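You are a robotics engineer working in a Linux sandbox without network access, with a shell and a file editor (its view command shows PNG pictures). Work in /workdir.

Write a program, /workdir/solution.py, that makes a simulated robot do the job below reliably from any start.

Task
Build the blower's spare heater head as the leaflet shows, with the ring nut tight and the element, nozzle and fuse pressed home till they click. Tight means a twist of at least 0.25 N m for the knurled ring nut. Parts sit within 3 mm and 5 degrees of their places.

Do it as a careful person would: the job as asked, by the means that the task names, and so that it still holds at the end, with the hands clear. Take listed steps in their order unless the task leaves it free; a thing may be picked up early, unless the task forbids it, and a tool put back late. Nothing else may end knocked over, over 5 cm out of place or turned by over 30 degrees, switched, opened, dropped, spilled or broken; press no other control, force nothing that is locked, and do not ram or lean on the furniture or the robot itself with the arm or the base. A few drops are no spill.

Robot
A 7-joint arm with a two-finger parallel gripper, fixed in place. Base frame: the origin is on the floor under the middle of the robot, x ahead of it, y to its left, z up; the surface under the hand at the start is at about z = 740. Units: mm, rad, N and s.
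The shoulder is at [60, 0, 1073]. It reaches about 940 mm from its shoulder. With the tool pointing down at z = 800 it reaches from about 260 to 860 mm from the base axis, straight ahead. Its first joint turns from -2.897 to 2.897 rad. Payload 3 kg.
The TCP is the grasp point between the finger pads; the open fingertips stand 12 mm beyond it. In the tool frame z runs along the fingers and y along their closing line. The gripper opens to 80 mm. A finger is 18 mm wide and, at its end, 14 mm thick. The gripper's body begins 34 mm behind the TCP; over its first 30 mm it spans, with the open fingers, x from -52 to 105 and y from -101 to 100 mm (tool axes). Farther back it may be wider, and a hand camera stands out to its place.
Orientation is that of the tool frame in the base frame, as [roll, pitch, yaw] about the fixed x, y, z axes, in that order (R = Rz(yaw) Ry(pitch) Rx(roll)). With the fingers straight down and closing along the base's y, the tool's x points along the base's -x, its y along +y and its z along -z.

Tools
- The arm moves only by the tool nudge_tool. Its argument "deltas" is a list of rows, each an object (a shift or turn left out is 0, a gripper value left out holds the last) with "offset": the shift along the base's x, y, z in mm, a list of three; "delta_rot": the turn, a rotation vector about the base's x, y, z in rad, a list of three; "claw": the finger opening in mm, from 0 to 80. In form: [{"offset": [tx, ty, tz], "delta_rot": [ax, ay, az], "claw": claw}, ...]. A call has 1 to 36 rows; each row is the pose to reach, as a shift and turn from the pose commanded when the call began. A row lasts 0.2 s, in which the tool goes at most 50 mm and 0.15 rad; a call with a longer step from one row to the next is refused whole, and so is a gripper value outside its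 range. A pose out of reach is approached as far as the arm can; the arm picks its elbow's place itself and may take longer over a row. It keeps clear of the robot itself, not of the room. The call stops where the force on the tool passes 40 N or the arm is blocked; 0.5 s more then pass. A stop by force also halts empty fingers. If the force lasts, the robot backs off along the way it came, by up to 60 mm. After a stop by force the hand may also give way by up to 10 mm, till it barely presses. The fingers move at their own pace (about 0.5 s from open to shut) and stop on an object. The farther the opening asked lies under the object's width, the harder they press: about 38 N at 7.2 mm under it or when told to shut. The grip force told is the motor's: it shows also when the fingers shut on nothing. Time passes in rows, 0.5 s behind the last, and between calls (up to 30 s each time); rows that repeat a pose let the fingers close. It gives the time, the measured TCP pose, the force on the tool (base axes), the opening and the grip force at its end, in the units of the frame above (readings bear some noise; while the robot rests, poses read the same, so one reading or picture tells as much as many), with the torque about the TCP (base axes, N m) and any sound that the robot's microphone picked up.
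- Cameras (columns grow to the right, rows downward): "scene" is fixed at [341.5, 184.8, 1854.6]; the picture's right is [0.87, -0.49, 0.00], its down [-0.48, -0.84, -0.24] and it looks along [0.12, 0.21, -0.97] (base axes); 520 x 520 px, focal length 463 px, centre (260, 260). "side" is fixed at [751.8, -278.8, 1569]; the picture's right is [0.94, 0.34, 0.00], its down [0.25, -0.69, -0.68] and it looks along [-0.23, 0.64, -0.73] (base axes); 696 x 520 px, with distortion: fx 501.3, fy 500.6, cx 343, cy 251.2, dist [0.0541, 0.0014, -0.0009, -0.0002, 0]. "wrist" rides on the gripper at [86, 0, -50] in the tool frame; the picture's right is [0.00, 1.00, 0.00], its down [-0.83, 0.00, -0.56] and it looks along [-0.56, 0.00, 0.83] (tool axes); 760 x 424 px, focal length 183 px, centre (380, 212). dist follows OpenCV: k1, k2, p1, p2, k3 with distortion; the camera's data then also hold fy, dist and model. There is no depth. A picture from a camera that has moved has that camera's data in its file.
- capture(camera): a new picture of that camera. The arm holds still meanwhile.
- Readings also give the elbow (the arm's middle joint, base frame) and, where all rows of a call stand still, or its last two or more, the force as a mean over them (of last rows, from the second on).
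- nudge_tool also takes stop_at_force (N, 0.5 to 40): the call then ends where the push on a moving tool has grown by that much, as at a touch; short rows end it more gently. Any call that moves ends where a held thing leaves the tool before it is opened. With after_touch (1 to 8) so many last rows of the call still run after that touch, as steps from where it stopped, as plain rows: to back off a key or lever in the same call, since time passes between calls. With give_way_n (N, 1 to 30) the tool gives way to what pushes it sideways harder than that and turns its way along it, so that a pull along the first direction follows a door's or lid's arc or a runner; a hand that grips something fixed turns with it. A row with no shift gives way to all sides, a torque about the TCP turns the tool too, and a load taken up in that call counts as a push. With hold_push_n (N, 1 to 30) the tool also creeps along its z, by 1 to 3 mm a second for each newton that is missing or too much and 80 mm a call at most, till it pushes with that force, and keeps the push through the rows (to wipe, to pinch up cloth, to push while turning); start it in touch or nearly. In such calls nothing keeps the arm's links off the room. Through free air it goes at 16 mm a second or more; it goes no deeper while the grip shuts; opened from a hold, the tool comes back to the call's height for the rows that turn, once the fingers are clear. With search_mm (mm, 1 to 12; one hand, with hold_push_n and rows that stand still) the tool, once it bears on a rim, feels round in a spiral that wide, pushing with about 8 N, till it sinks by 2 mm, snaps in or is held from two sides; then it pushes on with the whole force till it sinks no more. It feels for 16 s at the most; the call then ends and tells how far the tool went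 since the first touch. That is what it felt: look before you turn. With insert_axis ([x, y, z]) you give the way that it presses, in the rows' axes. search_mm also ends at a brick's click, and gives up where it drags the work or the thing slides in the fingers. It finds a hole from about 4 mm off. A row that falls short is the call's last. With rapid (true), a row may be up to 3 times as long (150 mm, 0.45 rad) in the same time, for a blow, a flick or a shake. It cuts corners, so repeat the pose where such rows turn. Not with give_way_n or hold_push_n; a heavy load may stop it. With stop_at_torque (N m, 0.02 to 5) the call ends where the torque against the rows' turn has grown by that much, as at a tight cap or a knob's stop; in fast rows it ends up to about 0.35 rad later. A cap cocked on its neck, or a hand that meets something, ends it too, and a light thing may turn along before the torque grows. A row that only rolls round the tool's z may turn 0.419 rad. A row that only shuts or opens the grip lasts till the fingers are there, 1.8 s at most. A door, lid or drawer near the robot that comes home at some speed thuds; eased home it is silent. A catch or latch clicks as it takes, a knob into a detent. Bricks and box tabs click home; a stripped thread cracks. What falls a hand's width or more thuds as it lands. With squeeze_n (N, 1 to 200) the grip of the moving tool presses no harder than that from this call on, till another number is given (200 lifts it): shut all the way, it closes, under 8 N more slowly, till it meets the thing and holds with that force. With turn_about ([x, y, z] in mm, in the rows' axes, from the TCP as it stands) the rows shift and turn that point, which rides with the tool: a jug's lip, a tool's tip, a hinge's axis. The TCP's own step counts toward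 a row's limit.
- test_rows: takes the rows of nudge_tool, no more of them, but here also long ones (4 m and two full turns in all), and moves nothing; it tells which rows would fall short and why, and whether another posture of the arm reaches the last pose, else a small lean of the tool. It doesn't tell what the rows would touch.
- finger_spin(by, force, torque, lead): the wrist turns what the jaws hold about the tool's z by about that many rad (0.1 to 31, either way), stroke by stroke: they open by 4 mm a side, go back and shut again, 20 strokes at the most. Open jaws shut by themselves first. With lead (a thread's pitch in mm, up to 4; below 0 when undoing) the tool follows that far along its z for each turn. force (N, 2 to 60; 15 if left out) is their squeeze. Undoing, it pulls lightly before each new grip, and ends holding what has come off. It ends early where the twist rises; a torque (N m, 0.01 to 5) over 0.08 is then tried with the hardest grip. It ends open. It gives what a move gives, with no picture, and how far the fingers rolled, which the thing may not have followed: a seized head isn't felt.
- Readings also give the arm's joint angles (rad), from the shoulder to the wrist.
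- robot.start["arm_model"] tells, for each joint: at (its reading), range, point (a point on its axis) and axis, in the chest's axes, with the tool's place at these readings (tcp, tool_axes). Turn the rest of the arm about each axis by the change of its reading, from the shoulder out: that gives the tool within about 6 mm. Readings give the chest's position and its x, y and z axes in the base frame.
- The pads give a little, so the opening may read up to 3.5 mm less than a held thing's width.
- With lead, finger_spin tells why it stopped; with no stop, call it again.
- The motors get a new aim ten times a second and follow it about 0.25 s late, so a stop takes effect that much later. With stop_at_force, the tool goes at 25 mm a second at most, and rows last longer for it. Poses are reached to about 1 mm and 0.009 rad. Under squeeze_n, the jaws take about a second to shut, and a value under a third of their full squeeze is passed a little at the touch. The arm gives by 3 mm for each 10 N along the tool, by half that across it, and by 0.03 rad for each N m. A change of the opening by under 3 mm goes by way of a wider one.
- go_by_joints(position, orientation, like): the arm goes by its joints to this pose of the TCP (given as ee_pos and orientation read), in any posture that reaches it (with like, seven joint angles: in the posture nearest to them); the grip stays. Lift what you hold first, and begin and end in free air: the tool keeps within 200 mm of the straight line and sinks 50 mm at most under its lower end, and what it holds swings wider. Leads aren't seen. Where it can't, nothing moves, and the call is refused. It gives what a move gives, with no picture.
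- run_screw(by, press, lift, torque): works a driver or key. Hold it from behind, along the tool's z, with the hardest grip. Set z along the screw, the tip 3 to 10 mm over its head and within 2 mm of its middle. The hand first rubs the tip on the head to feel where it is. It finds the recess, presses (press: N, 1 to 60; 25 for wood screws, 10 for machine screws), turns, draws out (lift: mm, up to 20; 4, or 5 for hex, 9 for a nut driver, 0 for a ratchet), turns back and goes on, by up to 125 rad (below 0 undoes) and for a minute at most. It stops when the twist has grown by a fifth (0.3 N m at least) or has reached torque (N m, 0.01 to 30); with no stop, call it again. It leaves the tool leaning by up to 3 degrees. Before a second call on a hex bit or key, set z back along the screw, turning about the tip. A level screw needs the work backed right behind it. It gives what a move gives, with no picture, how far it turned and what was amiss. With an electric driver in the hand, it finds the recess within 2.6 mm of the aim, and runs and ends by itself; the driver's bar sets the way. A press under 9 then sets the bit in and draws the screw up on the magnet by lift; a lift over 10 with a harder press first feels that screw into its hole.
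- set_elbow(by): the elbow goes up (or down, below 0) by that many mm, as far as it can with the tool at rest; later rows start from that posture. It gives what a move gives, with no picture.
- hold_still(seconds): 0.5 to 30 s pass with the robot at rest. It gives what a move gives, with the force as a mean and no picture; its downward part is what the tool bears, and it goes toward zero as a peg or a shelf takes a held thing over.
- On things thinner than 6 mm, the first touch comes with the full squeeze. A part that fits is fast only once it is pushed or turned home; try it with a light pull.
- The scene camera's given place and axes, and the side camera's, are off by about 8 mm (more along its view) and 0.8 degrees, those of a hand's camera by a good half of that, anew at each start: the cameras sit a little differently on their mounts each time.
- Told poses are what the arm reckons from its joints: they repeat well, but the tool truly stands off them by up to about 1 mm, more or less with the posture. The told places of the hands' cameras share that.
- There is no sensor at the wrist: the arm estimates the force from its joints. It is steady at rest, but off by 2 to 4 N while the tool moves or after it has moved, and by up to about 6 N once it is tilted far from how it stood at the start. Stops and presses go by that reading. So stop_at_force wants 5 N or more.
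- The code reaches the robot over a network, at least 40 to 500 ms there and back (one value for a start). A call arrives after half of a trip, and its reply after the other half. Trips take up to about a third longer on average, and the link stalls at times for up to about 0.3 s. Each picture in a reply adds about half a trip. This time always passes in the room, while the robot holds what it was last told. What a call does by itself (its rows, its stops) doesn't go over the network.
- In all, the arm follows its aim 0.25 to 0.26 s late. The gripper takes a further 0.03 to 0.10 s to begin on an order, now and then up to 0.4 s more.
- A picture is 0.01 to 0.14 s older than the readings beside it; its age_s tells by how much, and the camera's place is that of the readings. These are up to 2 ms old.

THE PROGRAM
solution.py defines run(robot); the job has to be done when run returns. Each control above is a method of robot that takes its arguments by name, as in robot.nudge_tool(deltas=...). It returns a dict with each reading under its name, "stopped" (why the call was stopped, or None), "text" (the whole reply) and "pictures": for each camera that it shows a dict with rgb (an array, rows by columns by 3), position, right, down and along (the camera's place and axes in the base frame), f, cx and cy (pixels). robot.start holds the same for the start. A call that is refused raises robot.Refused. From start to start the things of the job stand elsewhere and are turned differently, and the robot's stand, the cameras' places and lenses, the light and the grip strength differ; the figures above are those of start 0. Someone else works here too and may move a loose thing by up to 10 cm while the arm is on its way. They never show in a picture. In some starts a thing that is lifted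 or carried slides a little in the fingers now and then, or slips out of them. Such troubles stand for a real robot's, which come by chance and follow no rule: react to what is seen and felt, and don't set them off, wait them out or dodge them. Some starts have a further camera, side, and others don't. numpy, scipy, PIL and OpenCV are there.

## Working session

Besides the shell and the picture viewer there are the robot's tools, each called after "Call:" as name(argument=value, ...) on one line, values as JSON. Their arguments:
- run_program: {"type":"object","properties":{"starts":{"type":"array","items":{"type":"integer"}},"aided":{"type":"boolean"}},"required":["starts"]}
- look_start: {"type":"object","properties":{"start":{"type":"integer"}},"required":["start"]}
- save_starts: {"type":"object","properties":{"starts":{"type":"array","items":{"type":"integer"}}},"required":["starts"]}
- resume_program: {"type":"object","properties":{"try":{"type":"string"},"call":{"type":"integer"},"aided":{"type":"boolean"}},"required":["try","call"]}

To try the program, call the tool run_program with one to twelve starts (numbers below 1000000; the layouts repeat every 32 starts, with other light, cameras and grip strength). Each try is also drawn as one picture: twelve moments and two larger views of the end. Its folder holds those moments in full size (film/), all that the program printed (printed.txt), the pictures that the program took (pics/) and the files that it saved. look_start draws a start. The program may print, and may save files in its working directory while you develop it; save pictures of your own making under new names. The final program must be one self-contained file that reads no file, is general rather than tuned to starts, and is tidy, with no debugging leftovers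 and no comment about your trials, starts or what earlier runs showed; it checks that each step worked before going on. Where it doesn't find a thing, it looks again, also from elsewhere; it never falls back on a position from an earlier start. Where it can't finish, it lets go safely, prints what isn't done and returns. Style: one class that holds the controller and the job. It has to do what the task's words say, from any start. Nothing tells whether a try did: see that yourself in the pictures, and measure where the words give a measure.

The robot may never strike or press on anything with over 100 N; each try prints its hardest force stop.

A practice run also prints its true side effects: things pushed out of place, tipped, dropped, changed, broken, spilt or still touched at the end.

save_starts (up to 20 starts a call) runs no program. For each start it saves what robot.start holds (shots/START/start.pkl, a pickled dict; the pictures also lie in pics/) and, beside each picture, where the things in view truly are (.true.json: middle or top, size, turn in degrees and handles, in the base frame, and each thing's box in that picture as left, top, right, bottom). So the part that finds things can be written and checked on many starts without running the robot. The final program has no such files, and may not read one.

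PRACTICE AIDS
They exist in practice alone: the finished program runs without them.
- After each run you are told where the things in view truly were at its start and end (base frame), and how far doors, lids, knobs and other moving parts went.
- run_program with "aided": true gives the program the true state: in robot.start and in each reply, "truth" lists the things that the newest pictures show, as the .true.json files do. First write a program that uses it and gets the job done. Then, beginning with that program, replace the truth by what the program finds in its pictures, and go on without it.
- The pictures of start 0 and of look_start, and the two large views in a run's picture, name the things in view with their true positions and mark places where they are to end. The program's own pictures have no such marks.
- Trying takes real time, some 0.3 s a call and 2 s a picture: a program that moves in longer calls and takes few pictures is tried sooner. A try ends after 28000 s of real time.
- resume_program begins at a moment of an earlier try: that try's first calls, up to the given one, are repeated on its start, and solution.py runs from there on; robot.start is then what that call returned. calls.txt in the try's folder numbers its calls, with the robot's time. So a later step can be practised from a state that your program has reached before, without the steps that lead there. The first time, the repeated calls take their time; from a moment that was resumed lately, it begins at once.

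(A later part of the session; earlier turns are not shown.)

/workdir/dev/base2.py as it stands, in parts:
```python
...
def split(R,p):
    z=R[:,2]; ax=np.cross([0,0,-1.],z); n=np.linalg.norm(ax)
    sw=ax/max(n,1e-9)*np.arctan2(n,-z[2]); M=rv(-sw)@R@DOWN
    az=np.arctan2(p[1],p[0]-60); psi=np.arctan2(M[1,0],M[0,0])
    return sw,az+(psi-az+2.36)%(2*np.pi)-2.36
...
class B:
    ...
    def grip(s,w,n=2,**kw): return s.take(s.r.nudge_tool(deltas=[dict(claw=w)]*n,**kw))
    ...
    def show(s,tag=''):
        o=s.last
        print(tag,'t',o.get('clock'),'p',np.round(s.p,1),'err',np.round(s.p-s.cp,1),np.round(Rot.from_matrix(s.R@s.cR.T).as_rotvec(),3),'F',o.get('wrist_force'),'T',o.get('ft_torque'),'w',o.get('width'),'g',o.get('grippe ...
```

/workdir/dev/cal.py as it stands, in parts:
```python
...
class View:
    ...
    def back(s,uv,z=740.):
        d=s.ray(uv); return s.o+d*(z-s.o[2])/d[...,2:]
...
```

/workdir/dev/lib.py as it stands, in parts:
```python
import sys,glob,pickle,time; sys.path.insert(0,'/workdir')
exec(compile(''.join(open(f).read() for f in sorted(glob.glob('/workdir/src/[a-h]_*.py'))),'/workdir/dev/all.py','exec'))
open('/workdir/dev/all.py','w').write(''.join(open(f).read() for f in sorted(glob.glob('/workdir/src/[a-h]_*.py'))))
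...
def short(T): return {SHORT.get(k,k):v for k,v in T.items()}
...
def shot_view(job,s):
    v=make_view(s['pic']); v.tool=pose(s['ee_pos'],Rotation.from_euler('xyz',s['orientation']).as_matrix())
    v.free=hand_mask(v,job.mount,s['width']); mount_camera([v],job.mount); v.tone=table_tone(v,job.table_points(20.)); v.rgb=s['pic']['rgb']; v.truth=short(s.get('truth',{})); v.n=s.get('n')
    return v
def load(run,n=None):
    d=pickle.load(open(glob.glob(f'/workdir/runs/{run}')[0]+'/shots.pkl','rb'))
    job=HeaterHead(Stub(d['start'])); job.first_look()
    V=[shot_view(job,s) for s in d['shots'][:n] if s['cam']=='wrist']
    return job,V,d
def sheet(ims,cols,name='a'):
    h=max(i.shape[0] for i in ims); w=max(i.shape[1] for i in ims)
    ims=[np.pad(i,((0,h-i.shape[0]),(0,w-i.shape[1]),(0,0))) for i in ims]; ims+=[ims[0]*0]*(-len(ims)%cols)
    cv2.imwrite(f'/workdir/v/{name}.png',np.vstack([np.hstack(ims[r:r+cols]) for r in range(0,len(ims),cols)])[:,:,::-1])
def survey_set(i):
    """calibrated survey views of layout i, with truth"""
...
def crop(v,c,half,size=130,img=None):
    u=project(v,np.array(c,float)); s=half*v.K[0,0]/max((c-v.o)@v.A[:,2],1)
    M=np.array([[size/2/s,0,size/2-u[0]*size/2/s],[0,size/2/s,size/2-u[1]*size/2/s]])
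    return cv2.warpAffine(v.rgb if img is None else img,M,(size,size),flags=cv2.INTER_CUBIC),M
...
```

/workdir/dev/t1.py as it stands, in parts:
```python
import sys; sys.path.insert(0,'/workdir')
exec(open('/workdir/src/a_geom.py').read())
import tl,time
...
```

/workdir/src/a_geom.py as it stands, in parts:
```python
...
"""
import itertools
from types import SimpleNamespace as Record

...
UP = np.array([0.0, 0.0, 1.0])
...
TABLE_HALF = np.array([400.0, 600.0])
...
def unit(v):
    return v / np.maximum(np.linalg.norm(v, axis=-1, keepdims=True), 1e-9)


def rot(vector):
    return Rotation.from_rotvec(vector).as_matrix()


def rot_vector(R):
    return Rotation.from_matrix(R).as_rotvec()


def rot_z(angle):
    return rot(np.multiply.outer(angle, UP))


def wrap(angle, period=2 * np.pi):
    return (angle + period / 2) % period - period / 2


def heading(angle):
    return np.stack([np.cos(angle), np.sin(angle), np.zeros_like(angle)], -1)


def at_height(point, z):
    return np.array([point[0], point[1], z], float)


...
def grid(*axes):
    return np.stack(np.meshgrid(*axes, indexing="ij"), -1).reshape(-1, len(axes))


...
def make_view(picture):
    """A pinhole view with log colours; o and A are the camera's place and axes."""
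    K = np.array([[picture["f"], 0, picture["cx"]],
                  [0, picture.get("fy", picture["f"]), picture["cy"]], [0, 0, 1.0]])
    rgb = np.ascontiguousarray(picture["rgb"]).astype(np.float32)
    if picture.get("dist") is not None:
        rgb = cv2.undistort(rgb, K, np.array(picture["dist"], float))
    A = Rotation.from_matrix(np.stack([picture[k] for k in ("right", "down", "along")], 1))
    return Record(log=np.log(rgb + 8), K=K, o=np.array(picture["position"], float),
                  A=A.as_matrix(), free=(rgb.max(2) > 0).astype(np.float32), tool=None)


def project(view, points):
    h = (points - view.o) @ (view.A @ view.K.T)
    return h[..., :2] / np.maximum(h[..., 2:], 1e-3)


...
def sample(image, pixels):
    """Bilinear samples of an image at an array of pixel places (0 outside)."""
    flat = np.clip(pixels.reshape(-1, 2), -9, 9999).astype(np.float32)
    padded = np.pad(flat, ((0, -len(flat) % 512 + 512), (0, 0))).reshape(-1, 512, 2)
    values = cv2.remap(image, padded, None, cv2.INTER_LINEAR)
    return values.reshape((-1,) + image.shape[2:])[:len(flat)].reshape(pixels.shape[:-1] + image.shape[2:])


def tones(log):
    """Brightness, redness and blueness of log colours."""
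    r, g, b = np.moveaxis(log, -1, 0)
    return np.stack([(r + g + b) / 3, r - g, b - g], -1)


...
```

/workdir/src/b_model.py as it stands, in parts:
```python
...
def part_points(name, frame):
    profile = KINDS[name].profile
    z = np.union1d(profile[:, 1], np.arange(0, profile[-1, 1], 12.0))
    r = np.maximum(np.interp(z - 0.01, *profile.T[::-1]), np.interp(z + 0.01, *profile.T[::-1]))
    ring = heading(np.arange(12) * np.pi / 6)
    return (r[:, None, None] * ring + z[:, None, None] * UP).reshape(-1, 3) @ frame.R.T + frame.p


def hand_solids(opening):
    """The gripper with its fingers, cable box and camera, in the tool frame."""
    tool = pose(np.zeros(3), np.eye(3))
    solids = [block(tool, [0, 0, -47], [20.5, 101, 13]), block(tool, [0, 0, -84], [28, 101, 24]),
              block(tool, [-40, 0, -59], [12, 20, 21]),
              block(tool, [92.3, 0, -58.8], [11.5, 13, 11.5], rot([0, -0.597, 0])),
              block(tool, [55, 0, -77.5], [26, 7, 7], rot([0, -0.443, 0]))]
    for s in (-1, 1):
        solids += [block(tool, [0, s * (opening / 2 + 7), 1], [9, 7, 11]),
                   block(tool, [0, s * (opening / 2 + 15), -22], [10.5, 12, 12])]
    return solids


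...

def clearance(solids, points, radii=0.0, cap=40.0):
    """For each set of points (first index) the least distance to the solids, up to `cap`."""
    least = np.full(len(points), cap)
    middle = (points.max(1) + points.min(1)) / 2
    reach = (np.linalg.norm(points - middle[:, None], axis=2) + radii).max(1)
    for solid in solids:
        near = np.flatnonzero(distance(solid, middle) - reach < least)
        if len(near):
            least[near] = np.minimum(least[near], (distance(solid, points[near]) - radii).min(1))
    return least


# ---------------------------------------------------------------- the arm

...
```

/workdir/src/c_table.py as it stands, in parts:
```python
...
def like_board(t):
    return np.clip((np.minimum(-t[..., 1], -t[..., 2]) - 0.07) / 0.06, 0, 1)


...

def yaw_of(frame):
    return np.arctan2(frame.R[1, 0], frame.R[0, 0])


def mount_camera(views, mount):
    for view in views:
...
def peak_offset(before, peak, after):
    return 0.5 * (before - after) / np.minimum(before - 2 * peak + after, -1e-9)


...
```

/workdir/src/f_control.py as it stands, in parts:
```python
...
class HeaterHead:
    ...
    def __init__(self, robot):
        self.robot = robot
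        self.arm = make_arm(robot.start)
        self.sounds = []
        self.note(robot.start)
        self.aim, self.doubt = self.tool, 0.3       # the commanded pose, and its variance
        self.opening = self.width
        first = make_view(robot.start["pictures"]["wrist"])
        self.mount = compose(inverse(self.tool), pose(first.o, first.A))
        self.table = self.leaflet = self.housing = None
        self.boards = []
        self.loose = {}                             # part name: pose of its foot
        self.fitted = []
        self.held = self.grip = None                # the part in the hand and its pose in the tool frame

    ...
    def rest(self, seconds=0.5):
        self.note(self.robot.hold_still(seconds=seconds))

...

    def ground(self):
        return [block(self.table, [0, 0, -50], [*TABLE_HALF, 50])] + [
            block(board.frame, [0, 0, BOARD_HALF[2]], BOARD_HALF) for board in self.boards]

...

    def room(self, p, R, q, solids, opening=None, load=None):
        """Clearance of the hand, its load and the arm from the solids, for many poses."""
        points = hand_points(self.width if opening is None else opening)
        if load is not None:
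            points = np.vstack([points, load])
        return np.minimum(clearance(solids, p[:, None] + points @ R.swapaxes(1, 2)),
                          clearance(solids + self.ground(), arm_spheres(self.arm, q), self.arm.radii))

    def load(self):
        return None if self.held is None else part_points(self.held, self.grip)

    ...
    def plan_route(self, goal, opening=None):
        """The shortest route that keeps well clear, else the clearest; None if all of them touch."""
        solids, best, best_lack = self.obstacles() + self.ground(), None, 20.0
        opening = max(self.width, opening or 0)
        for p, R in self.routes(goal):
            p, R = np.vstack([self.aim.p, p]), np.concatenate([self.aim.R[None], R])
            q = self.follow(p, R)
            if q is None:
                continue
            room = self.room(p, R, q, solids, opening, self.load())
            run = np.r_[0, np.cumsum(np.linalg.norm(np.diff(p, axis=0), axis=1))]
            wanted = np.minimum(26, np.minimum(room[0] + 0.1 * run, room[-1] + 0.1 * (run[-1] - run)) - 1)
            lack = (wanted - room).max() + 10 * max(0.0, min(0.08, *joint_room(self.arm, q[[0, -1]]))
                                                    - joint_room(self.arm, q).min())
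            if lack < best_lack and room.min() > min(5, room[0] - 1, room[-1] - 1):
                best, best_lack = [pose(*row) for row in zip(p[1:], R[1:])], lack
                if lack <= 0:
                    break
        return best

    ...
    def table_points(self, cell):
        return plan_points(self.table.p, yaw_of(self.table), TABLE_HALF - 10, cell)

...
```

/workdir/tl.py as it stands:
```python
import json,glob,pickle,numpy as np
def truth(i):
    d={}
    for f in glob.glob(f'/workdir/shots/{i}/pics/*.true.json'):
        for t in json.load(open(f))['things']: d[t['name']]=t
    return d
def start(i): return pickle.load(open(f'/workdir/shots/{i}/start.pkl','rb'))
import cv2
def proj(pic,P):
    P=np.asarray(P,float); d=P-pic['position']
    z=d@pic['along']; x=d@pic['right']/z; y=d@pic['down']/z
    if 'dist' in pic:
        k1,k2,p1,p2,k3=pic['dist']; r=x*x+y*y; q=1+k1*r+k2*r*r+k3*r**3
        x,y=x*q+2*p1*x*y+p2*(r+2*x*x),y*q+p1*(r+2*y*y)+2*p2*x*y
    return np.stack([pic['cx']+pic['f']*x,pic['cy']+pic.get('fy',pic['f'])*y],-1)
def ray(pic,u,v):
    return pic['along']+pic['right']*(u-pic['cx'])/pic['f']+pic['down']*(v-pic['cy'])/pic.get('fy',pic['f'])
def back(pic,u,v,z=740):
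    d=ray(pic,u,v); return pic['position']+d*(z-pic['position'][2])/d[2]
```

View /workdir/v/a.png

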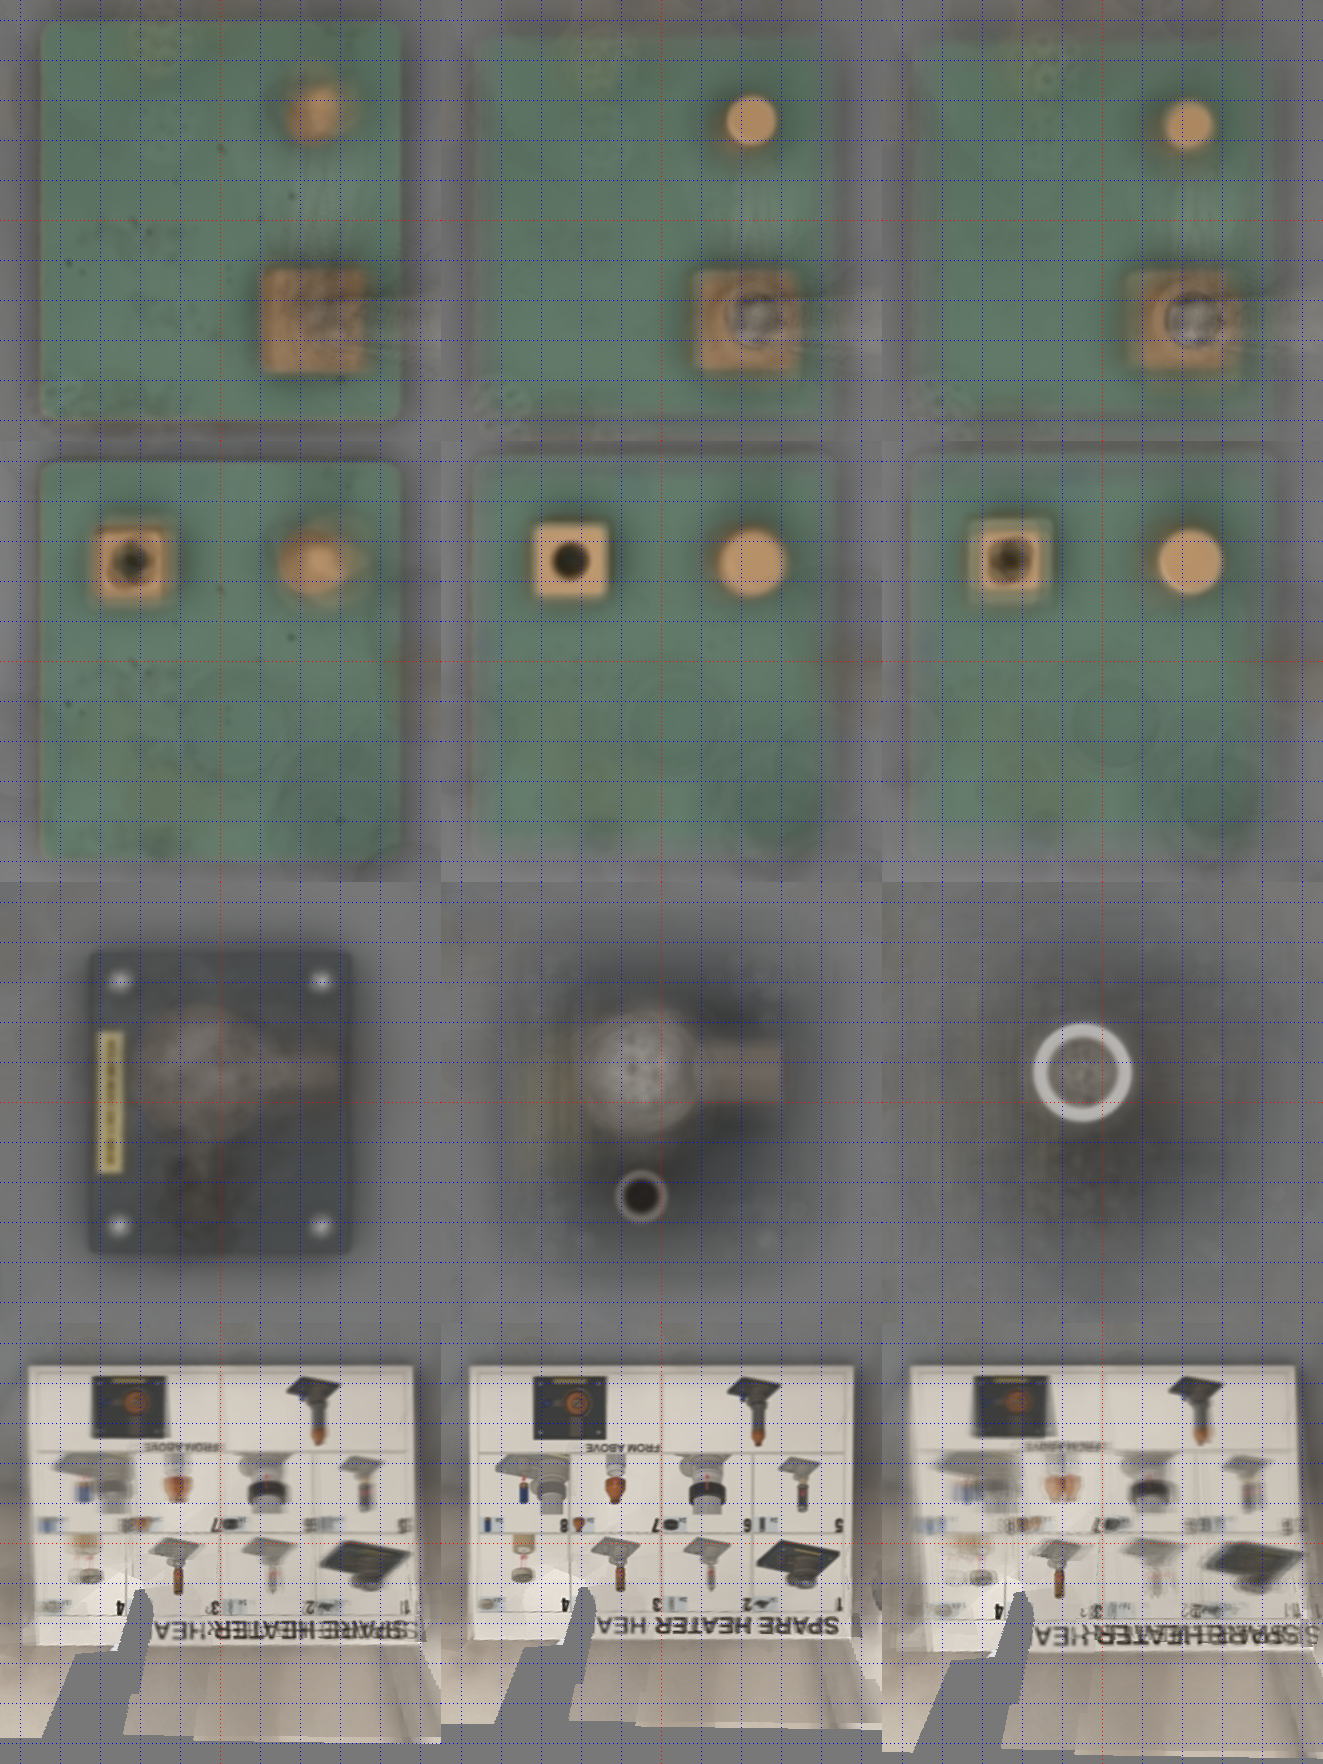

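```bash
cd /workdir; python3 - <<'E'
s=open('src/b_model.py').read()
arm=s[s.index('# ---------------------------------------------------------------- the arm'):]
hand=s[s.index('def hand_solids'):s.index('def clearance')]
open('src/b2_arm.py','w').write('\n\n# ---------------------------------------------------------------- the hand and the arm\n\n'+hand+arm.split('\n',2)[2])
clear=s[s.index('def clearance'):s.index('# ---------------------------------------------------------------- the arm')].rstrip()+'\n'
new='''

# ---------------------------------------------------------------- poses and solids

def pose(p, R=np.eye(3)):
    return Record(p=np.asarray(p, float), R=np.asarray(R, float))


def compose(a, b):
    return pose(a.p + a.R @ b.p, a.R @ b.R)


def inverse(a):
    return pose(-a.R.T @ a.p, a.R.T)


def between(a, b, t):
    return pose(a.p + t * (b.p - a.p), rot(t * rot_vector(b.R @ a.R.T)) @ a.R)


def gap(a, b):
    """How far two poses are apart, a radian counting as 100 mm."""
    return np.linalg.norm(a.p - b.p) + 100 * np.linalg.norm(rot_vector(a.R @ b.R.T))


def yaw_of(frame):
    return np.arctan2(frame.R[1, 0], frame.R[0, 0])


def tilt_of(frame):
    return np.arccos(np.clip(frame.R[2, 2], -1, 1))


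def block(centre, half, turn=(0, 0, 0), round=False):
    """A box, or a cylinder along its own z."""
    return Record(p=np.array(centre, float), R=rot(turn), half=np.array(half, float), round=round)


def column(foot, radius, z0, z1):
    return block(at_height(foot, (z0 + z1) / 2), [radius, radius, (z1 - z0) / 2], round=True)


def placed(frame, solids):
    return [Record(p=frame.p + frame.R @ s.p, R=frame.R @ s.R, half=s.half, round=s.round) for s in solids]


def distance(solid, points):
    d = np.abs((points - solid.p) @ solid.R)
    if solid.round:
        d = np.stack([np.hypot(d[..., 0], d[..., 1]), d[..., 2]], -1) - solid.half[1:]
    else:
        d = d - solid.half
    return np.sqrt((np.maximum(d, 0) ** 2).sum(-1)) + np.minimum(d.max(-1), 0)


'''+clear+'''

def hidden(solids, eye, points, margin):
    """Which points the solids, grown by `margin`, hide from the eye."""
    behind = np.zeros(len(points), bool)
    for solid in solids:
        a, d, half = (eye - solid.p) @ solid.R, (points - eye) @ solid.R + 1e-9, solid.half + margin
        enter, leave = np.sort([(-half - a) / d, (half - a) / d], axis=0)
        enter, leave = np.maximum(enter.max(1), 0), np.minimum(leave.min(1), 1)
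        if solid.round:
            square, along = (d[:, :2] ** 2).sum(1), d[:, :2] @ a[:2]
            root = np.sqrt(np.maximum(along ** 2 - square * (a[:2] @ a[:2] - half[0] ** 2), 0))
            enter, leave = np.maximum(enter, (-along - root) / square), np.minimum(leave, (root - along) / square)
        behind |= enter < leave
    return behind


# ---------------------------------------------------------------- the things and their shapes

def ring(radius, z, count=8, centre=(0, 0)):
    return at_height(centre, z) + radius * heading((np.arange(count) + 0.5) * 2 * np.pi / count)


def rod(z0, z1, count=6):
    return np.linspace(z0, z1, count)[:, None] * UP


def circle(radius, z, centre=(0, 0)):
    """An edge as rows of a point and its tangent."""
    points = ring(radius, z, int(np.clip(2.2 * radius, 10, 44)), centre)
    return np.hstack([points, unit(np.cross(UP, points - at_height(centre, z)))])


def rectangle(half, z, count, centre=(0, 0)):
    corners = at_height(centre, z) + np.array([(-1, -1, 0), (1, -1, 0), (1, 1, 0), (-1, 1, 0)]) * [*half, 0]
    return np.array([np.r_[a + t * (b - a), unit(b - a)] for a, b in zip(corners, np.roll(corners, -1, 0))
                     for t in np.linspace(0.07, 0.93, count)])


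def shape(solids, edges, probes, **more):
    """A thing: its solids, its crisp edges, and (colour, weight, points) that tell it from the rest."""
    return Record(**{**dict(solids=solids, inner=solids, edges=np.vstack(edges), probes=probes, walls=[],
                            core=np.array([solids[0].p]), postures=[]), **more})


def round_part(profile, rims, probes, lying=None):
    """A part given by its outer (radius, height) profile from the foot up and its visible rims."""
    profile = np.array(profile, float)
    radius, length = profile.max(0)
    walls = [(a, b) for a, b in zip(profile, profile[1:]) if b[1] > a[1]]
    outer, inner = [], []
    for a, b in walls:
        steps = np.linspace(a, b, 2 + int(abs(a[0] - b[0]) // 4))
        for (r0, z0), (r1, z1) in zip(steps, steps[1:]):
            outer.append(column((0, 0), max(r0, r1), z0, z1))
            inner.append(column((0, 0), min(r0, r1), z0, z1))
    postures = [(np.eye(3), 0.0, probes)]
    if lying:
        postures += [(rot_z(yaw) @ rot([0, np.pi / 2, 0]), radius, lying) for yaw in np.arange(24) * np.pi / 12]
    skin = [ring(r, z, 12) for a, b in walls for r, z in np.linspace(a, b, 2 + int((b[1] - a[1]) // 15))]
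    return shape(outer, [circle(*rim) for rim in rims], probes, inner=inner, walls=walls, postures=postures,
                 radius=radius, length=length, core=rod(0.3 * length, 0.8 * length, 3), skin=np.vstack(skin))


def turning(thing):
    thing.postures = [(rot_z(yaw), 0.0, thing.probes) for yaw in np.arange(72) * np.pi / 36]
    return thing


def flanks(offset, z0, z1):
    return np.vstack([rod(z0, z1, 4) + [0, side * offset, 0] for side in (-1, 1)])


def board(fixtures, edges):
    tops = np.array([solid.p + solid.half * [0.6, 0, 1] * [side, 1, 1] for solid in fixtures for side in (-1, 1)])
    return turning(shape([block([0, 0, 4.5], [100, 90, 4.5])] + fixtures, [rectangle((100, 90), 9, 14)] + edges,
                         [("green", 0.8, rectangle((90, 80), 9, 5)[:, :3]), ("tan", 0.3, tops),
                          ("green", -0.8, rectangle((110, 100), 9, 5)[:, :3])]))


def leaflet():
    """The leaning sheet and the space behind it, from the middle of its lower edge; x points back."""
    slope = rot([0, 0.48 - np.pi / 2, 0])
    margin = grid((8, 24, 70, 130), (-200, -30, 30, 200), [0.0]) @ slope.T
    beside = np.vstack([grid([-14], np.linspace(-195, 195, 10), [0.0]), grid((5, 20, 35), (-224, 224), [0.0])])
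    return turning(shape([block(slope @ [148, 0, -30], [149, 211, 30], [0, 0.48 - np.pi / 2, 0]),
                          block([140, 0, 100], [52, 211, 100])],
                         [np.kron(np.eye(2), slope).dot(rectangle((148, 210), 0, 20, (148, 0)).T).T],
                         [("pale", 1.0, margin), ("pale", -1.0, beside)]))


def housing():
    bolts = grid((-61, 61), (-51, 51), [15.0])
    plate = np.array([(45, 30, 12), (20, 50, 12), (-60, 25, 12), (-62, -25, 12), (65, -33, 12), (68, 15, 12)])
    return turning(shape(
        [block([0, 0, 6], [75, 65, 6]), column(TOWER, 31, 12, 55), column(TOWER, 24.3, 55, 76),
         column(HOLDER, 12.7, 12, 46), block([25, -10, 26], [12, 5, 14]),
         block([-15, 30, 34], [16, 16, 29], [np.pi / 2, 0, 0], round=True)],
        [rectangle((75, 65), 12, 12), rectangle((35, 6.5), 12, 5, (0, -55)), circle(24.3, 76, TOWER),
         circle(18.5, 76, TOWER), circle(12.7, 46, HOLDER), circle(9, 46, HOLDER)]
        + [circle(4.3, 15.5, bolt) for bolt in bolts],
        [("light", 0.5, ring(21.5, 76, 10, TOWER)), ("light", -0.6, plate), ("light", 0.3, bolts),
         ("tan", 0.4, grid((-28, -10, 10, 28), [-55], [12.0]))]))


TOWER = np.array([-15.0, -10.0, 0.0])       # places on the housing, from the middle of its foot
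HOLDER = np.array([46.0, -10.0, 0.0])
SHAPES = {
    "leaflet": leaflet(),
    "element board": board([block([50, 45, 17], [25, 25, 8]), column((50, 45), 17, 25, 35),
                            column((-50, 45), 13, 9, 29)], [circle(13, 29, (-50, 45))]),
    "guard board": board([block([-50, -45, 17], [19, 19, 8]), column((-50, 45), 16.5, 9, 31)],
                         [circle(16.5, 31, (-50, 45)), rectangle((19, 19), 25, 4, (-50, -45))]),
    "housing": housing(),
    "sleeve": round_part(
        [(16.5, 0), (16.5, 91)], [(16.5, 0), (16.5, 91), (14, 91)],
        [("amber", 0.7, rod(10, 60)), ("amber", 0.6, ring(15, 90)), ("amber", -0.5, ring(27, 91))],
        [("amber", 1.0, rod(5, 86)), ("amber", -1.0, flanks(25, 10, 80))]),
    "nozzle": round_part(
        [(23.5, 0), (23.5, 15), (10.3, 40), (10.3, 52)], [(23.5, 0), (10.3, 52), (8.3, 52)],
        [("copper", 0.7, ring(17, 22)), ("copper", 0.4, ring(9, 50)), ("copper", -0.7, ring(33, 12))],
        [("copper", 0.5, rod(5, 47)), ("copper", 0.5, flanks(16, 4, 18)), ("copper", -1.0, flanks(22, 42, 54))]),
    "fuse": round_part(
        [(8, 0), (8, 40)], [(8, 0), (8, 40)],
        [("blue", 1.0, rod(20, 40)), ("blue", -0.6, ring(16, 40))],
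        [("blue", 1.0, rod(14, 37)), ("tan", 0.3, rod(2, 6, 2)), ("blue", -1.0, flanks(15, 10, 40))]),
    "element": round_part(
        [(8, 0), (8, 10), (13, 10), (13, 102), (2.5, 102), (2.5, 118)], [(13, 10), (13, 102), (2.5, 118)],
        [("pale", 0.7, ring(7, 102, 6)), ("pale", 0.4, rod(50, 95)), ("pale", -1.0, ring(22, 102))],
        [("pale", 1.0, rod(14, 98)), ("pale", -1.0, flanks(21, 15, 95))]),
    "guard": round_part(
        [(24.5, 0), (24.5, 3), (22, 3), (22, 105), (20, 105), (20, 121)], [(24.5, 0), (24.5, 3), (20, 121), (18, 121)],
        [("light", 1.0, ring(19.5, 121, 12)), ("light", -1.0, ring(10, 121))],
        [("light", 2.0, np.vstack([rod(5, 116), flanks(10, 10, 110)])), ("light", -2.0, flanks(29, 10, 110))]),
    "disc": round_part(
        [(16, 0), (16, 12)], [(16, 0), (16, 12)],
        [("pale", 1.3, np.vstack([ring(14, 12), ring(4, 12, 4)])), ("pale", -1.3, ring(24, 10))]),
    "nut": round_part(
        [(29, 0), (29, 21)], [(29, 0), (29, 21), (23, 21)],
        [("light", -2.0, ring(26, 18, 12)), ("light", 1.4, ring(39, 12, 12)), ("light", 0.6, ring(6, 6, 4))]),
}
'''
open('src/b1_model.py','w').write(new)
import os; os.remove('src/b_model.py')
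s=open('src/b2_arm.py').read()
s=s.replace('    tool = pose(np.zeros(3), np.eye(3))\n','').replace('block(tool, ','block(').replace('rot([0, -0.597, 0])','[0, -0.597, 0]').replace('rot([0, -0.443, 0])','[0, -0.443, 0]')
open('src/b2_arm.py','w').write(s)
s=open('src/c_table.py').read()
s=s.replace('''def yaw_of(frame):
    return np.arctan2(frame.R[1, 0], frame.R[0, 0])


''','')
open('src/c_table.py','w').write(s)
E
sed -i 's/\[a-h\]_\*\.py/[a-h]*_*.py/g' dev/lib.py
cat > src/d_find.py <<'E'


# ---------------------------------------------------------------- finding things by their colours

def colour_map(view, colour):
    """How much each pixel looks like the named colour, measured against the table's."""
    t = tones(view.log) - view.tone
    light, red, blue = np.moveaxis(t, -1, 0)
    if colour == "light":
        return np.clip(light, -1, 0.6).astype(np.float32)
    measure = {"green": like_board(t),
               "pale": np.minimum(light / 0.3 + 0.1, 3 - np.abs(red - blue - 0.1) / 0.09),
               "tan": np.minimum((red - blue - 0.15) / 0.2, red / 0.05 + 1),
               "amber": np.minimum((red - blue - 0.4) / 0.3, (0.62 - red) / 0.2),
               "copper": np.minimum((red - blue - 0.4) / 0.3, (red - 0.24) / 0.14),
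               "blue": (blue - red - 0.2) / 0.35}[colour]
    return np.clip(measure, 0, 1).astype(np.float32)


def make_layers(views, points):
    """A function that gives the views' mean vote for a colour at some height over a level grid."""
    maps, steps = {}, np.array([points[0, 1], points[1, 0]]) - points[0, 0]

    def warp(view, image, z):
        H = view.K @ view.A.T @ np.array([*steps, points[0, 0] + z * UP - view.o]).T
        return cv2.warpPerspective(image, H, points.shape[1::-1], flags=cv2.INTER_LINEAR | cv2.WARP_INVERSE_MAP)

    @functools.lru_cache(maxsize=None)
    def weights(z):
        found = []
        for view in views:
            d = (points + z * UP - view.o).astype(np.float32)
            steep = d[..., 2] ** 2 / (d * d).sum(2) * (d @ view.A[:, 2] > 0)
            found.append(warp(view, view.free, z) * np.maximum(steep - 0.2, 0))
        return np.array(found) / (sum(found) + 0.12)

    @functools.lru_cache(maxsize=None)
    def layer(colour, z):
        if colour not in maps:
            maps[colour] = [colour_map(view, colour) for view in views]
        return sum(w * warp(view, image, z) for w, view, image in zip(weights(z), views, maps[colour]))

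    return layer


def propose(thing, layer, points, floors, solids, count):
    """The likeliest places of a thing on the grid, as (score, pose), leaving out those within solids."""
    steps = np.array([points[1, 0], points[0, 1]]) - points[0, 0]
    rows, columns = points.shape[:2]
    found = []
    for (R, lift, probes), floor in itertools.product(thing.postures, floors):
        middle = R @ thing.core.mean(0) * [1, 1, 0]
        score = np.zeros((rows, columns), np.float32)
        for colour, weight, places in probes:
            for place in places @ R.T - middle:
                i, j = np.rint(steps @ place / (steps[0] @ steps[0])).astype(int)
                if abs(i) < rows and abs(j) < columns:
                    votes = layer(colour, 4 * round((place[2] + lift + floor) / 4))
                    score[max(-i, 0):rows - i, max(-j, 0):columns - j] += (
                        weight / len(places) * votes[max(i, 0):rows + i, max(j, 0):columns + j])
        peaks = np.flatnonzero((score == cv2.dilate(score, np.ones((7, 7)))) & (score > 0.15))
        peaks = peaks[np.argsort(-score.flat[peaks])[:60]]
        feet = points.reshape(-1, 3)[peaks] - middle + (lift + floor) * UP
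        free = clearance(solids, feet[:, None] + thing.core @ R.T) > 2
        found += [(float(s), pose(p, R)) for s, p in zip(score.flat[peaks][free][:count], feet[free])]
    chosen = []
    for score, frame in sorted(found, key=lambda f: -f[0]):
        if len(chosen) < count and all(gap(frame, other) > 30 for _, other in chosen):
            chosen.append((score, frame))
    return chosen


# ---------------------------------------------------------------- fitting outlines

def outline(thing, frame, view, solids):
    """Points and tangents of the thing's edges and silhouette that the view should show."""
    eye = (view.o - frame.p) @ frame.R
    edges = [thing.edges]
    for a, b in thing.walls:
        count = int((b[1] - a[1]) / 4)
        cosine = (a[0] + (a[0] - b[0]) / (b[1] - a[1]) * (a[1] - eye[2])) / max(np.hypot(*eye[:2]), 1e-6)
        for side in (-1, 1) if count > 1 and abs(cosine) < 0.95 else ():
            out = heading(np.arctan2(eye[1], eye[0]) + side * np.arccos(cosine))
            foot, top = a[0] * out + a[1] * UP, b[0] * out + b[1] * UP
            edges.append(np.hstack([np.linspace(foot, top, count + 2)[1:-1], np.tile(unit(top - foot), (count, 1))]))
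    edges = np.vstack(edges)
    edges = edges[~hidden(thing.inner, eye, edges[:, :3], -0.5)]
    points, tangents = edges[:, :3] @ frame.R.T + frame.p, edges[:, 3:] @ frame.R.T
    shown = (sample(view.free, project(view, points)) > 0.99) & ~hidden(solids, view.o, points, 0.3)
    return points[shown], tangents[shown]


def edge_profiles(view, pixels, normals, offsets):
    """How crisp an edge (0 to 1) crosses each normal at those offsets, which are half a pixel apart."""
    wider = np.r_[offsets[0] - 0.5, offsets, offsets[-1] + 0.5]
    line = pixels[:, None] + wider[:, None] * normals[:, None]
    along = normals[:, None, ::-1] * [1, -1]
    colours = sum(sample(view.soft, line + k * along) for k in (-1, 0, 1)) / 3
    step = tones(colours[:, 2:] - colours[:, :-2]) / (colours.mean((1, 2))[:, None, None] + 15)
    strength = np.linalg.norm(step * [1, 0.6, 0.6], axis=2)
    return strength / (strength + 0.07)


def fit_outline(thing, frame, views, spread, solids=(), pivot=None):
    """The pose near `frame` that puts the thing's outline on edges, and how well the pictures bear it out.

    `spread` holds the likely shifts and turns, along and about the axes of `pivot`.
    """
    pivot = pivot or pose(frame.p + frame.R @ thing.core.mean(0))
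    moves = np.kron(np.eye(2), pivot.R) * spread
    x, dice = np.zeros(6), np.random.default_rng(0)

    def moved(x):
        shift, turn = np.split(moves @ x, 2)
        return pose(pivot.p + shift + rot(turn) @ (frame.p - pivot.p), rot(turn) @ frame.R)

    def measure(x, scale):
        """Per outline point: pixels gained for each unit of x, the edge profile and the tolerance."""
        rows, now = [], moved(x)
        for view in views:
            points, tangents = outline(thing, now, view, solids)
            pixels = project(view, points)
            normals = unit(project(view, points + tangents) - pixels)[:, ::-1] * [1, -1]
            pull = np.stack([((project(view, points + 0.1 * d) - pixels) * normals).sum(1) / 0.1 for d in np.eye(3)], 1)
            J = np.hstack([pull, np.cross(points - pivot.p - moves[:3] @ x, pull)]) @ moves
            rows.append((view, pixels, normals, J, np.hypot(0.45, 0.35 * np.linalg.norm(pull, axis=1))))
        J, tolerance = np.vstack([row[3] for row in rows]), np.concatenate([row[4] for row in rows])
        if len(J) < 12:
            return None
        reach = np.ceil(np.clip(2.2 * scale * np.percentile(np.linalg.norm(J, axis=1), 80), 4, 40))
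        offsets = np.arange(-reach, reach + 0.1, 0.5)
        return J, offsets, np.vstack([edge_profiles(*row[:3], offsets) for row in rows]), tolerance

    for scale in (1.0, 0.4, 0, 0, 0, 0, 0):
        seen = measure(x, scale)
        if seen is None:
            return Record(frame=frame, support=0.0, count=0)
        J, offsets, crisp, tolerance = seen
        if scale:
            step = np.zeros(6)
            for width in scale * np.array([1, 0.5, 0.25, 0.12]):
                blur = max(1.0, 0.6 * width * np.median(np.linalg.norm(J, axis=1)))
                ridges = ndimage.gaussian_filter1d(crisp, blur) - 0.7 * ndimage.gaussian_filter1d(crisp, 3 * blur + 3)
                trials = step + width * np.vstack([np.zeros(6), dice.normal(size=(500, 6))])
                index = np.clip(np.rint(2 * (trials @ J.T - offsets[0])), 0, len(offsets) - 1).astype(int)
                gain = ridges[np.arange(len(J)), index].mean(1) - 0.0015 * ((x + trials) ** 2).sum(1)
                step = trials[gain.argmax()]
        else:
            before, peak, after = crisp[:, :-2], crisp[:, 1:-1], crisp[:, 2:]
            place = offsets[1:-1] + 0.5 * np.clip(peak_offset(before, peak, after), -0.5, 0.5)
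            worth = peak * (peak >= before) * (peak > after) * np.exp(-(place / tolerance[:, None]) ** 2 / 4.5)
            best = np.arange(len(J)), worth.argmax(1)
            weight = (worth[best] * peak[best] / tolerance ** 2)[:, None]
            step = np.linalg.solve(J.T @ (weight * J) + 4 * np.eye(6), (weight * J).T @ place[best] - 4 * x)
        x = x + step
    return Record(frame=moved(x), support=float(worth[best].mean()), count=len(J))
E
python3 - <<'E'
s=open('/workdir/src/a_geom.py').read()
s=s.replace('import itertools\n','import functools\nimport itertools\n')
s=s.replace("""    return Record(log=np.log(rgb + 8), K=K, o=np.array(picture["position"], float),
                  A=A.as_matrix(), free=(rgb.max(2) > 0).astype(np.float32), tool=None)""","""    return Record(log=np.log(rgb + 8), soft=cv2.GaussianBlur(rgb, (0, 0), 0.6), K=K, A=A.as_matrix(),
                  o=np.array(picture["position"], float), free=(rgb.max(2) > 0).astype(np.float32))""")
open('/workdir/src/a_geom.py','w').write(s)
s=open('/workdir/src/f_control.py').read()
a=s.index('    def ground(self)'); b=s.index('    def room(self')
s=s[:a]+'''    def solids(self, skip=()):
        return [solid for name, frame in self.things.items() if name not in skip
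                for solid in placed(frame, SHAPES[name].solids)]

    def obstacles(self, skip=()):
        """The table, the walls and shelf round it, the robot's base and the things that are known."""
        deep, wide = TABLE_HALF
        room = [block([0, 0, -50], [deep, wide, 50]), block([deep + 485, 0, 0], [500, 3000, 3000]),
                block([0, wide + 485, 0], [3000, 500, 3000]), block([300, -wide - 560, 0], [600, 500, 3000])]
        if "leaflet" not in self.things:
            room.append(block([0, 0, 0], [deep, wide, 265]))
        return placed(self.table, room) + [column(self.arm.shoulder, 130, 600, 1183)] + self.solids(skip)

'''+s[b:]
s=s.replace('solids + self.ground()','solids').replace('self.obstacles() + self.ground()','self.obstacles()').replace('part_points(self.held, self.grip)','SHAPES[self.held].skin @ self.grip.R.T + self.grip.p')
s=s.replace('''        self.table = self.leaflet = self.housing = None
        self.boards = []
        self.loose = {}                             # part name: pose of its foot
''','''        self.table = None
        self.things = {}                            # name: pose of its foot
''')
open('/workdir/src/f_control.py','w').write(s)
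E
cat >> dev/lib.py <<'E'
LONG={'element board':'eboard','guard board':'gboard'}
def centre(name,f):
    if name=='leaflet': return f.p+f.R@[94,0,133]
    if 'board' in name: return f.p+[0,0,17 if name[0]=='e' else 15]
    if name=='housing': return f.p+[0,0,38]
    return f.p+f.R[:,2]*SHAPES[name].length/2
def error(name,f,T):
    t=T.get(LONG.get(name,name))
    if t is None: return np.zeros(3),0.
    e=centre(name,f)-t['centre']
    if hasattr(SHAPES[name],'length'): return e,np.degrees(tilt_of(f))-t['tilt']
    return e,np.degrees(wrap(yaw_of(f)-np.radians(t['yaw']+90*(name=='leaflet'))))
def overlay(v,name,f,half,size=260,solids=()):
    im,M=crop(v,centre(name,f),half,size); im=np.clip(im*(110/max(np.median(im),30)),0,255).astype(np.uint8)
    P,_=outline(SHAPES[name],f,v,solids)
    for u in project(v,P)@M[:,:2].T+M[:,2]: cv2.circle(im,tuple(int(k*8) for k in u),6,(255,0,255),-1,cv2.LINE_AA,3)
    return im
E
cat > dev/t6.py <<'E'
exec(open('/workdir/dev/lib.py').read())
for i in map(int,sys.argv[1:]):
    job,V,T=survey_set(i); t0=time.time()
    pts=job.table_points(3.0); layer=make_layers(V,pts); line=f'{i}:'
    for name,S in SHAPES.items():
        part=hasattr(S,'length'); solids=job.solids()
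        C=propose(S,layer,pts,(0,9) if part else (0,),solids,6 if part else 3); res=[]
        for s,f in C:
            W=sorted(V,key=lambda v:np.linalg.norm(v.o-f.p))[:6]
            r=fit_outline(S,f,W,[3,3,3,.12,.12,.12] if part else [4,4,.3,.001,.001,.04],solids)
            res.append((s*r.support,s,r.support,r.frame))
        res.sort(key=lambda r:-r[0])
        if not res: line+=f' {name} NONE'; continue
        _,s,sup,f=res[0]; job.things[name]=f; e,a=error(name,f,T)
        riv=[r for r in res[1:] if np.linalg.norm(centre(name,r[3])-centre(name,f))>15 or r[3].R[:,2]@f.R[:,2]<0]
        bad=np.linalg.norm(e)>3.5 or abs(a)>5
        line+=f' {name[:3]}{name[-1]} {100*s:.0f}/{100*sup:.0f}'+(f'({100*riv[0][1]:.0f}/{100*riv[0][2]:.0f})' if riv and riv[0][0]>.4*res[0][0] else '')+(f' !!{e.round()}{a:.0f}' if bad else '')
    print(line,f'{time.time()-t0:.0f}s',flush=True)
E
OMP_NUM_THREADS=1 python3 dev/t6.py 0 1 2 3
```

```text
0: leat 79/59(56/42) eled 92/55(82/36) guad 92/49 houg 80/56 slee 96/54 noze 80/60 fuse 90/56 elet 84/48(75/44) guad 83/53(77/23) disc 75/57 nutt 84/60 9s
1: leat 78/62(59/43) eled 86/57(84/42) guad 103/53 houg 87/59 slee 96/59 noze 79/66 fuse 90/56 elet 85/56(74/49) guad 92/59 disc 102/78 nutt 76/62(64/31) 8s
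2: leat 65/57 eled 83/53(76/46) guad 94/50 houg 75/57 slee 98/56 noze 83/63 fuse 89/58(77/30) elet 79/40(79/39) !![170.  38. -54.]89 guad 140/53(141/35) disc 77/74 nutt 87/62 10s
3: leat 78/48 eled 93/49(97/36) guad 99/48 houg 97/56 slee 93/48 noze 78/52(71/23) fuse 90/55 elet 79/45(82/41) guad 84/38(67/29) disc 83/61 nutt 69/51 8s
```

```bash
cd /workdir; export OMP_NUM_THREADS=1 OPENBLAS_NUM_THREADS=1; (python3 dev/t6.py 4 5 6 7 8 9 10 11 12 > /tmp/o1 & python3 dev/t6.py 13 14 15 16 17 18 19 20 21 > /tmp/o2; wait); cat /tmp/o1 /tmp/o2
```

```text
4: leat 73/63(53/46) eled 87/50(81/33) guad 91/48 houg 92/55 slee 106/54 noze 81/61 fuse 92/53 elet 86/49(82/47) !![-0. -2. -4.]2 guad 86/52(71/27) disc 78/64 !![ 2. -1. -0.]6 nutt 71/58 10s
5: leat 70/57(47/38) eled 88/54(90/36) guad 102/53 houg 96/65 slee 99/62 noze 89/66(84/29) fuse 91/60 elet 72/51(81/43) guad 75/39(73/33) !![-288.  621.  -34.]79 disc 68/68(51/38) nutt 104/65 11s
6: leat 73/53(53/36) !![-1.  8. -0.]0 eled 92/54(84/44) guad 103/53 houg 87/61 slee 95/60 noze 80/66 fuse 90/56 elet 80/56(81/51) !![130. -48. -60.]92 guad 83/52(79/34) disc 82/70 nutt 52/65(77/31) 11s
7: leat 76/62(62/44) eled 93/51(80/33) guad 86/45 houg 89/56 slee 89/56(89/55) noze 66/56(57/26) fuse 88/55 elet 79/47(80/44) !![ 162. -278.  -57.]92 guad 89/51(68/31) disc 93/74 nutt 95/58 11s
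8: leat 77/59(57/44) eled 92/48(84/37) guad 103/47 houg 90/50 slee 75/51 noze 82/54 fuse 90/54 elet 81/48(77/29) !![ 2.  2. -4.]3 guad 99/51 disc 102/60 nutt 96/59 12s
9: leat 74/62 eled 94/52(81/41) guad 99/49 houg 74/53 slee 100/52 noze 84/60 fuse 92/55 elet 91/52 !![-1.  0. -4.]1 guad 96/52(77/32) disc 95/65 nutt 62/58(51/30) 12s
10: leat 70/64(52/38) eled 92/53(92/36) guad 103/51 houg 95/56 slee 95/54 noze 72/58 fuse 87/58(76/35) elet 80/17(78/16) !![-155.  330.  -49.]92 guad 102/54 disc 107/61 nutt 101/62 13s
11: leat 76/62(57/47) eled 94/54(90/36) guad 100/51 houg 84/61 slee 94/57 noze 81/61 fuse 92/55 elet 90/51(80/32) !![ 1.  2. -4.]2 guad 91/58 disc 83/72 nutt 79/57 11s
12: leat 80/54 eled 94/48(92/31) guad 103/48 houg 82/54 slee 81/39(63/26) noze 87/58(78/30) fuse 93/53 elet 84/48(84/47) !![ 175. -212.  -58.]90 guad 100/47 disc 105/61 nutt 94/48 11s
13: leat 79/49 eled 93/51(93/34) guad 103/51 houg 87/58 slee 71/46(61/25) noze 78/62 fuse 91/56 elet 84/45(79/23) !![-0. -2. -8.]3 guad 99/50 disc 97/59 !![ 1. -1.  1.]-27 nutt 89/57 11s
14: leat 81/57 eled 95/51(89/36) guad 101/50 houg 89/59 slee 78/52 noze 76/66 fuse 92/59 elet 80/50(80/49) !![ 141. -238.  -60.]88 guad 95/56 disc 78/65 nutt 72/62 12s
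15: leat 73/53(57/29) eled 94/51(81/41) guad 100/51 houg 85/63 slee 85/59 noze 63/64 fuse 89/60(74/33) elet 80/57(76/47) !![ 165. -115.  -59.]91 guad 84/57 disc 86/66 nutt 87/67 11s
16: leat 82/56 eled 95/51(94/35) guad 105/51 houg 80/58 slee 91/55(91/55) noze 73/61 fuse 89/56 elet 84/54(83/48) !![248.  39. -59.]89 guad 98/54 disc 94/64 nutt 82/61 11s
17: leat 72/50(52/44) eled 93/50(78/40) guad 96/50 houg 85/63 slee 91/57 noze 73/68(70/29) fuse 82/51 elet 76/52 guad 93/57 disc 72/68 nutt 97/60 12s
18: leat 74/55(58/29) eled 94/57(87/38) guad 98/53 houg 90/65 slee 89/62(90/60) noze 76/66 fuse 91/64 elet 82/58(81/58) !![188.  45. -58.]89 guad 83/61 disc 82/68 nutt 88/65 10s
19: leat 77/59(58/43) eled 95/49(81/37) guad 100/47 houg 79/57 slee 93/49 noze 80/59(71/29) fuse 109/47(94/38) elet 81/47 !![-2.  3. -4.]3 guad 93/55 disc 82/73 nutt 87/63 10s
20: leat 76/51 eled 96/46(86/29) guad 97/44 houg 88/55 slee 90/52(89/49) noze 82/50(71/25) fuse 89/50 elet 85/50(84/50) !![ 215. -129.  -59.]92 guad 97/47 disc 99/58 nutt 96/48 11s
21: leat 79/58(51/41) eled 95/48(81/39) guad 99/52 houg 86/60 slee 87/56 noze 79/67 fuse 90/58(75/29) elet 83/18(82/17) !![-161. -981.  -60.]88 guad 74/51(70/26) disc 85/64 nutt 101/46 !![-1.  1. -3.]-6 11s
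```

```bash
cd /workdir; ls runs | tr '\n' ' '; cat > dev/t7.py <<'E'
exec(open('/workdir/dev/lib.py').read())
for f in sorted(glob.glob('/workdir/runs/0[01]*_start1/shots.pkl')):
    d=pickle.load(open(f,'rb'))
    if isinstance(d,dict) and 'start' not in d: print(f[14:17],[(k,s['tag']) for k,s in enumerate(d['shots']) if s.get('cam','wrist')=='wrist'])
E
python3 dev/t7.py
```

```text
003_start2 004_start1 005_start11 006_start8 007_start8 008_start1 009_start1 010_start1 011_start1 012_start1 013_start1 014_start1 015_start1 016_start1 017_start1 018_start0 018_start1 018_start10 018_start11 018_start2 018_start3 018_start4 018_start5 018_start6 018_start7 018_start8 018_start9 019_start12 019_start13 019_start14 019_start15 019_start16 019_start17 019_start18 019_start19 019_start20 019_start21 004 [(0, 'housing0'), (1, 'housing1'), (2, 'housing2'), (3, 'element0'), (4, 'element1'), (5, 'element2'), (6, 'sleeve0'), (7, 'sleeve1'), (8, 'sleeve2'), (9, 'disc0'), (10, 'disc1'), (11, 'disc2'), (12, 'nut0'), (13, 'nut1'), (14, 'nut2'), (15, 'guard0'), (16, 'guard1'), (17, 'guard2'), (18, 'nozzle0'), (19, 'nozzle1'), (20, 'nozzle2'), (21, 'fuse0'), (22, 'fuse1'), (23, 'fuse2')]
008 [(0, 'element gripped'), (1, 'element over'), (2, 'element in'), (3, 'after'), (4, 'sleeve gripped'), (5, 'sleeve over'), (6, 'sleeve in'), (7, 'after'), (8, 'disc gripped'), (9, 'disc over'), (10, 'disc in'), (11, 'after')]
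009 [(0, 'element gripped'), (1, 'element over'), (2, 'element in'), (3, 'after'), (4, 'sleeve gripped'), (5, 'sleeve over'), (6, 'sleeve in'), (7, 'after'), (8, 'disc gripped'), (9, 'disc over'), (10, 'disc in'), (11, 'after'), (12, 'guard gripped'), (13, 'guard over'), (14, 'guard in'), (15, 'after')]
010 [(0, 'guard')]
011 [(0, 'at nut'), (1, 'gripped'), (2, 'over'), (3, 'in'), (5, 'after'), (6, 'side'), (7, 'side')]
012 [(0, 'at'), (1, 'turned'), (2, 'end')]
013 [(0, 'end')]
014 [(0, 'nozzle'), (1, 'at'), (2, 'gripped'), (3, 'over'), (5, 'released'), (6, 'above')]
015 [(0, 'nozzle'), (1, 'hover'), (2, 'at'), (3, 'gripped'), (4, 'over'), (6, 'released'), (7, 'above'), (8, 'fuse'), (9, 'fuse'), (10, 'at fuse'), (11, 'gripped')]
016 [(0, 'nozzle'), (1, 'hover'), (2, 'hover'), (3, 'at'), (4, 'gripped'), (5, 'over'), (7, 'released'), (8, 'above'), (9, 'fuse'), (10, 'hover'), (11, 'at fuse'), (12, 'gripped')]
017 [(0, 'fuse'), (1, 'hover'), (2, 'at fuse'), (3, 'gripped'), (4, 'over'), (5, 'over'), (6, 'over'), (8, 'in'), (9, 'released'), (10, 'away')]
```

```bash
cd /workdir; cat >> dev/lib.py <<'E'
def old(job,run):
    out=[]
    for s in pickle.load(open(f'/workdir/runs/{run}_start1/shots.pkl','rb'))['shots']:
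        s=dict(s,ee_pos=s['p'],orientation=Rotation.from_matrix(s['R']).as_euler('xyz')); s.setdefault('width',80.)
        out.append(shot_view(job,s)); out[-1].tag=s['tag']
    return out
def true_pose(name,t):
    return pose(at_height(t['centre'],t['foot_top_z'][0]),rot_z(np.radians(t['yaw'])))
E
cat > dev/t7.py <<'E'
exec(open('/workdir/dev/lib.py').read())
job,V,T=survey_set(1); W=old(job,'004'); ims=[]
T=short(tl.truth(1))
for k,name in enumerate(('housing','element','sleeve','disc','nut','guard','nozzle','fuse')):
    S=SHAPES[name]; w=W[3*k:3*k+3]; f=true_pose(name,T[name])
    r=fit_outline(S,f,w,[2,2,2,.03,.03,.03]); print(name,*error(name,r.frame,T),r.support,r.count,[int(np.linalg.norm(v.o-f.p)) for v in w])
    for v in w[::2]: ims.append(overlay(v,name,r.frame,95 if k==0 else .55*max(S.length,2.2*S.radius),380))
sheet(ims,4)
E
python3 dev/t7.py
```

```text
Traceback (most recent call last):
  File "/workdir/dev/t7.py", line 2, in <module>
    job,V,T=survey_set(1); W=old(job,'004'); ims=[]
                             ~~~^^^^^^^^^^^
  File "<string>", line 62, in old
  File "<string>", line 12, in shot_view
  File "/workdir/dev/all.py", line 444, in hand_mask
    for solid in hand_solids(opening)[5:]:
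                 ~~~~~~~~~~~^^^^^^^^^
  File "/workdir/dev/all.py", line 330, in hand_solids
    solids += [block([0, s * (opening / 2 + 7), 1], [9, 7, 11]),
                              ~~~~~~~~^~~
TypeError: unsupported operand type(s) for /: 'NoneType' and 'int'
```

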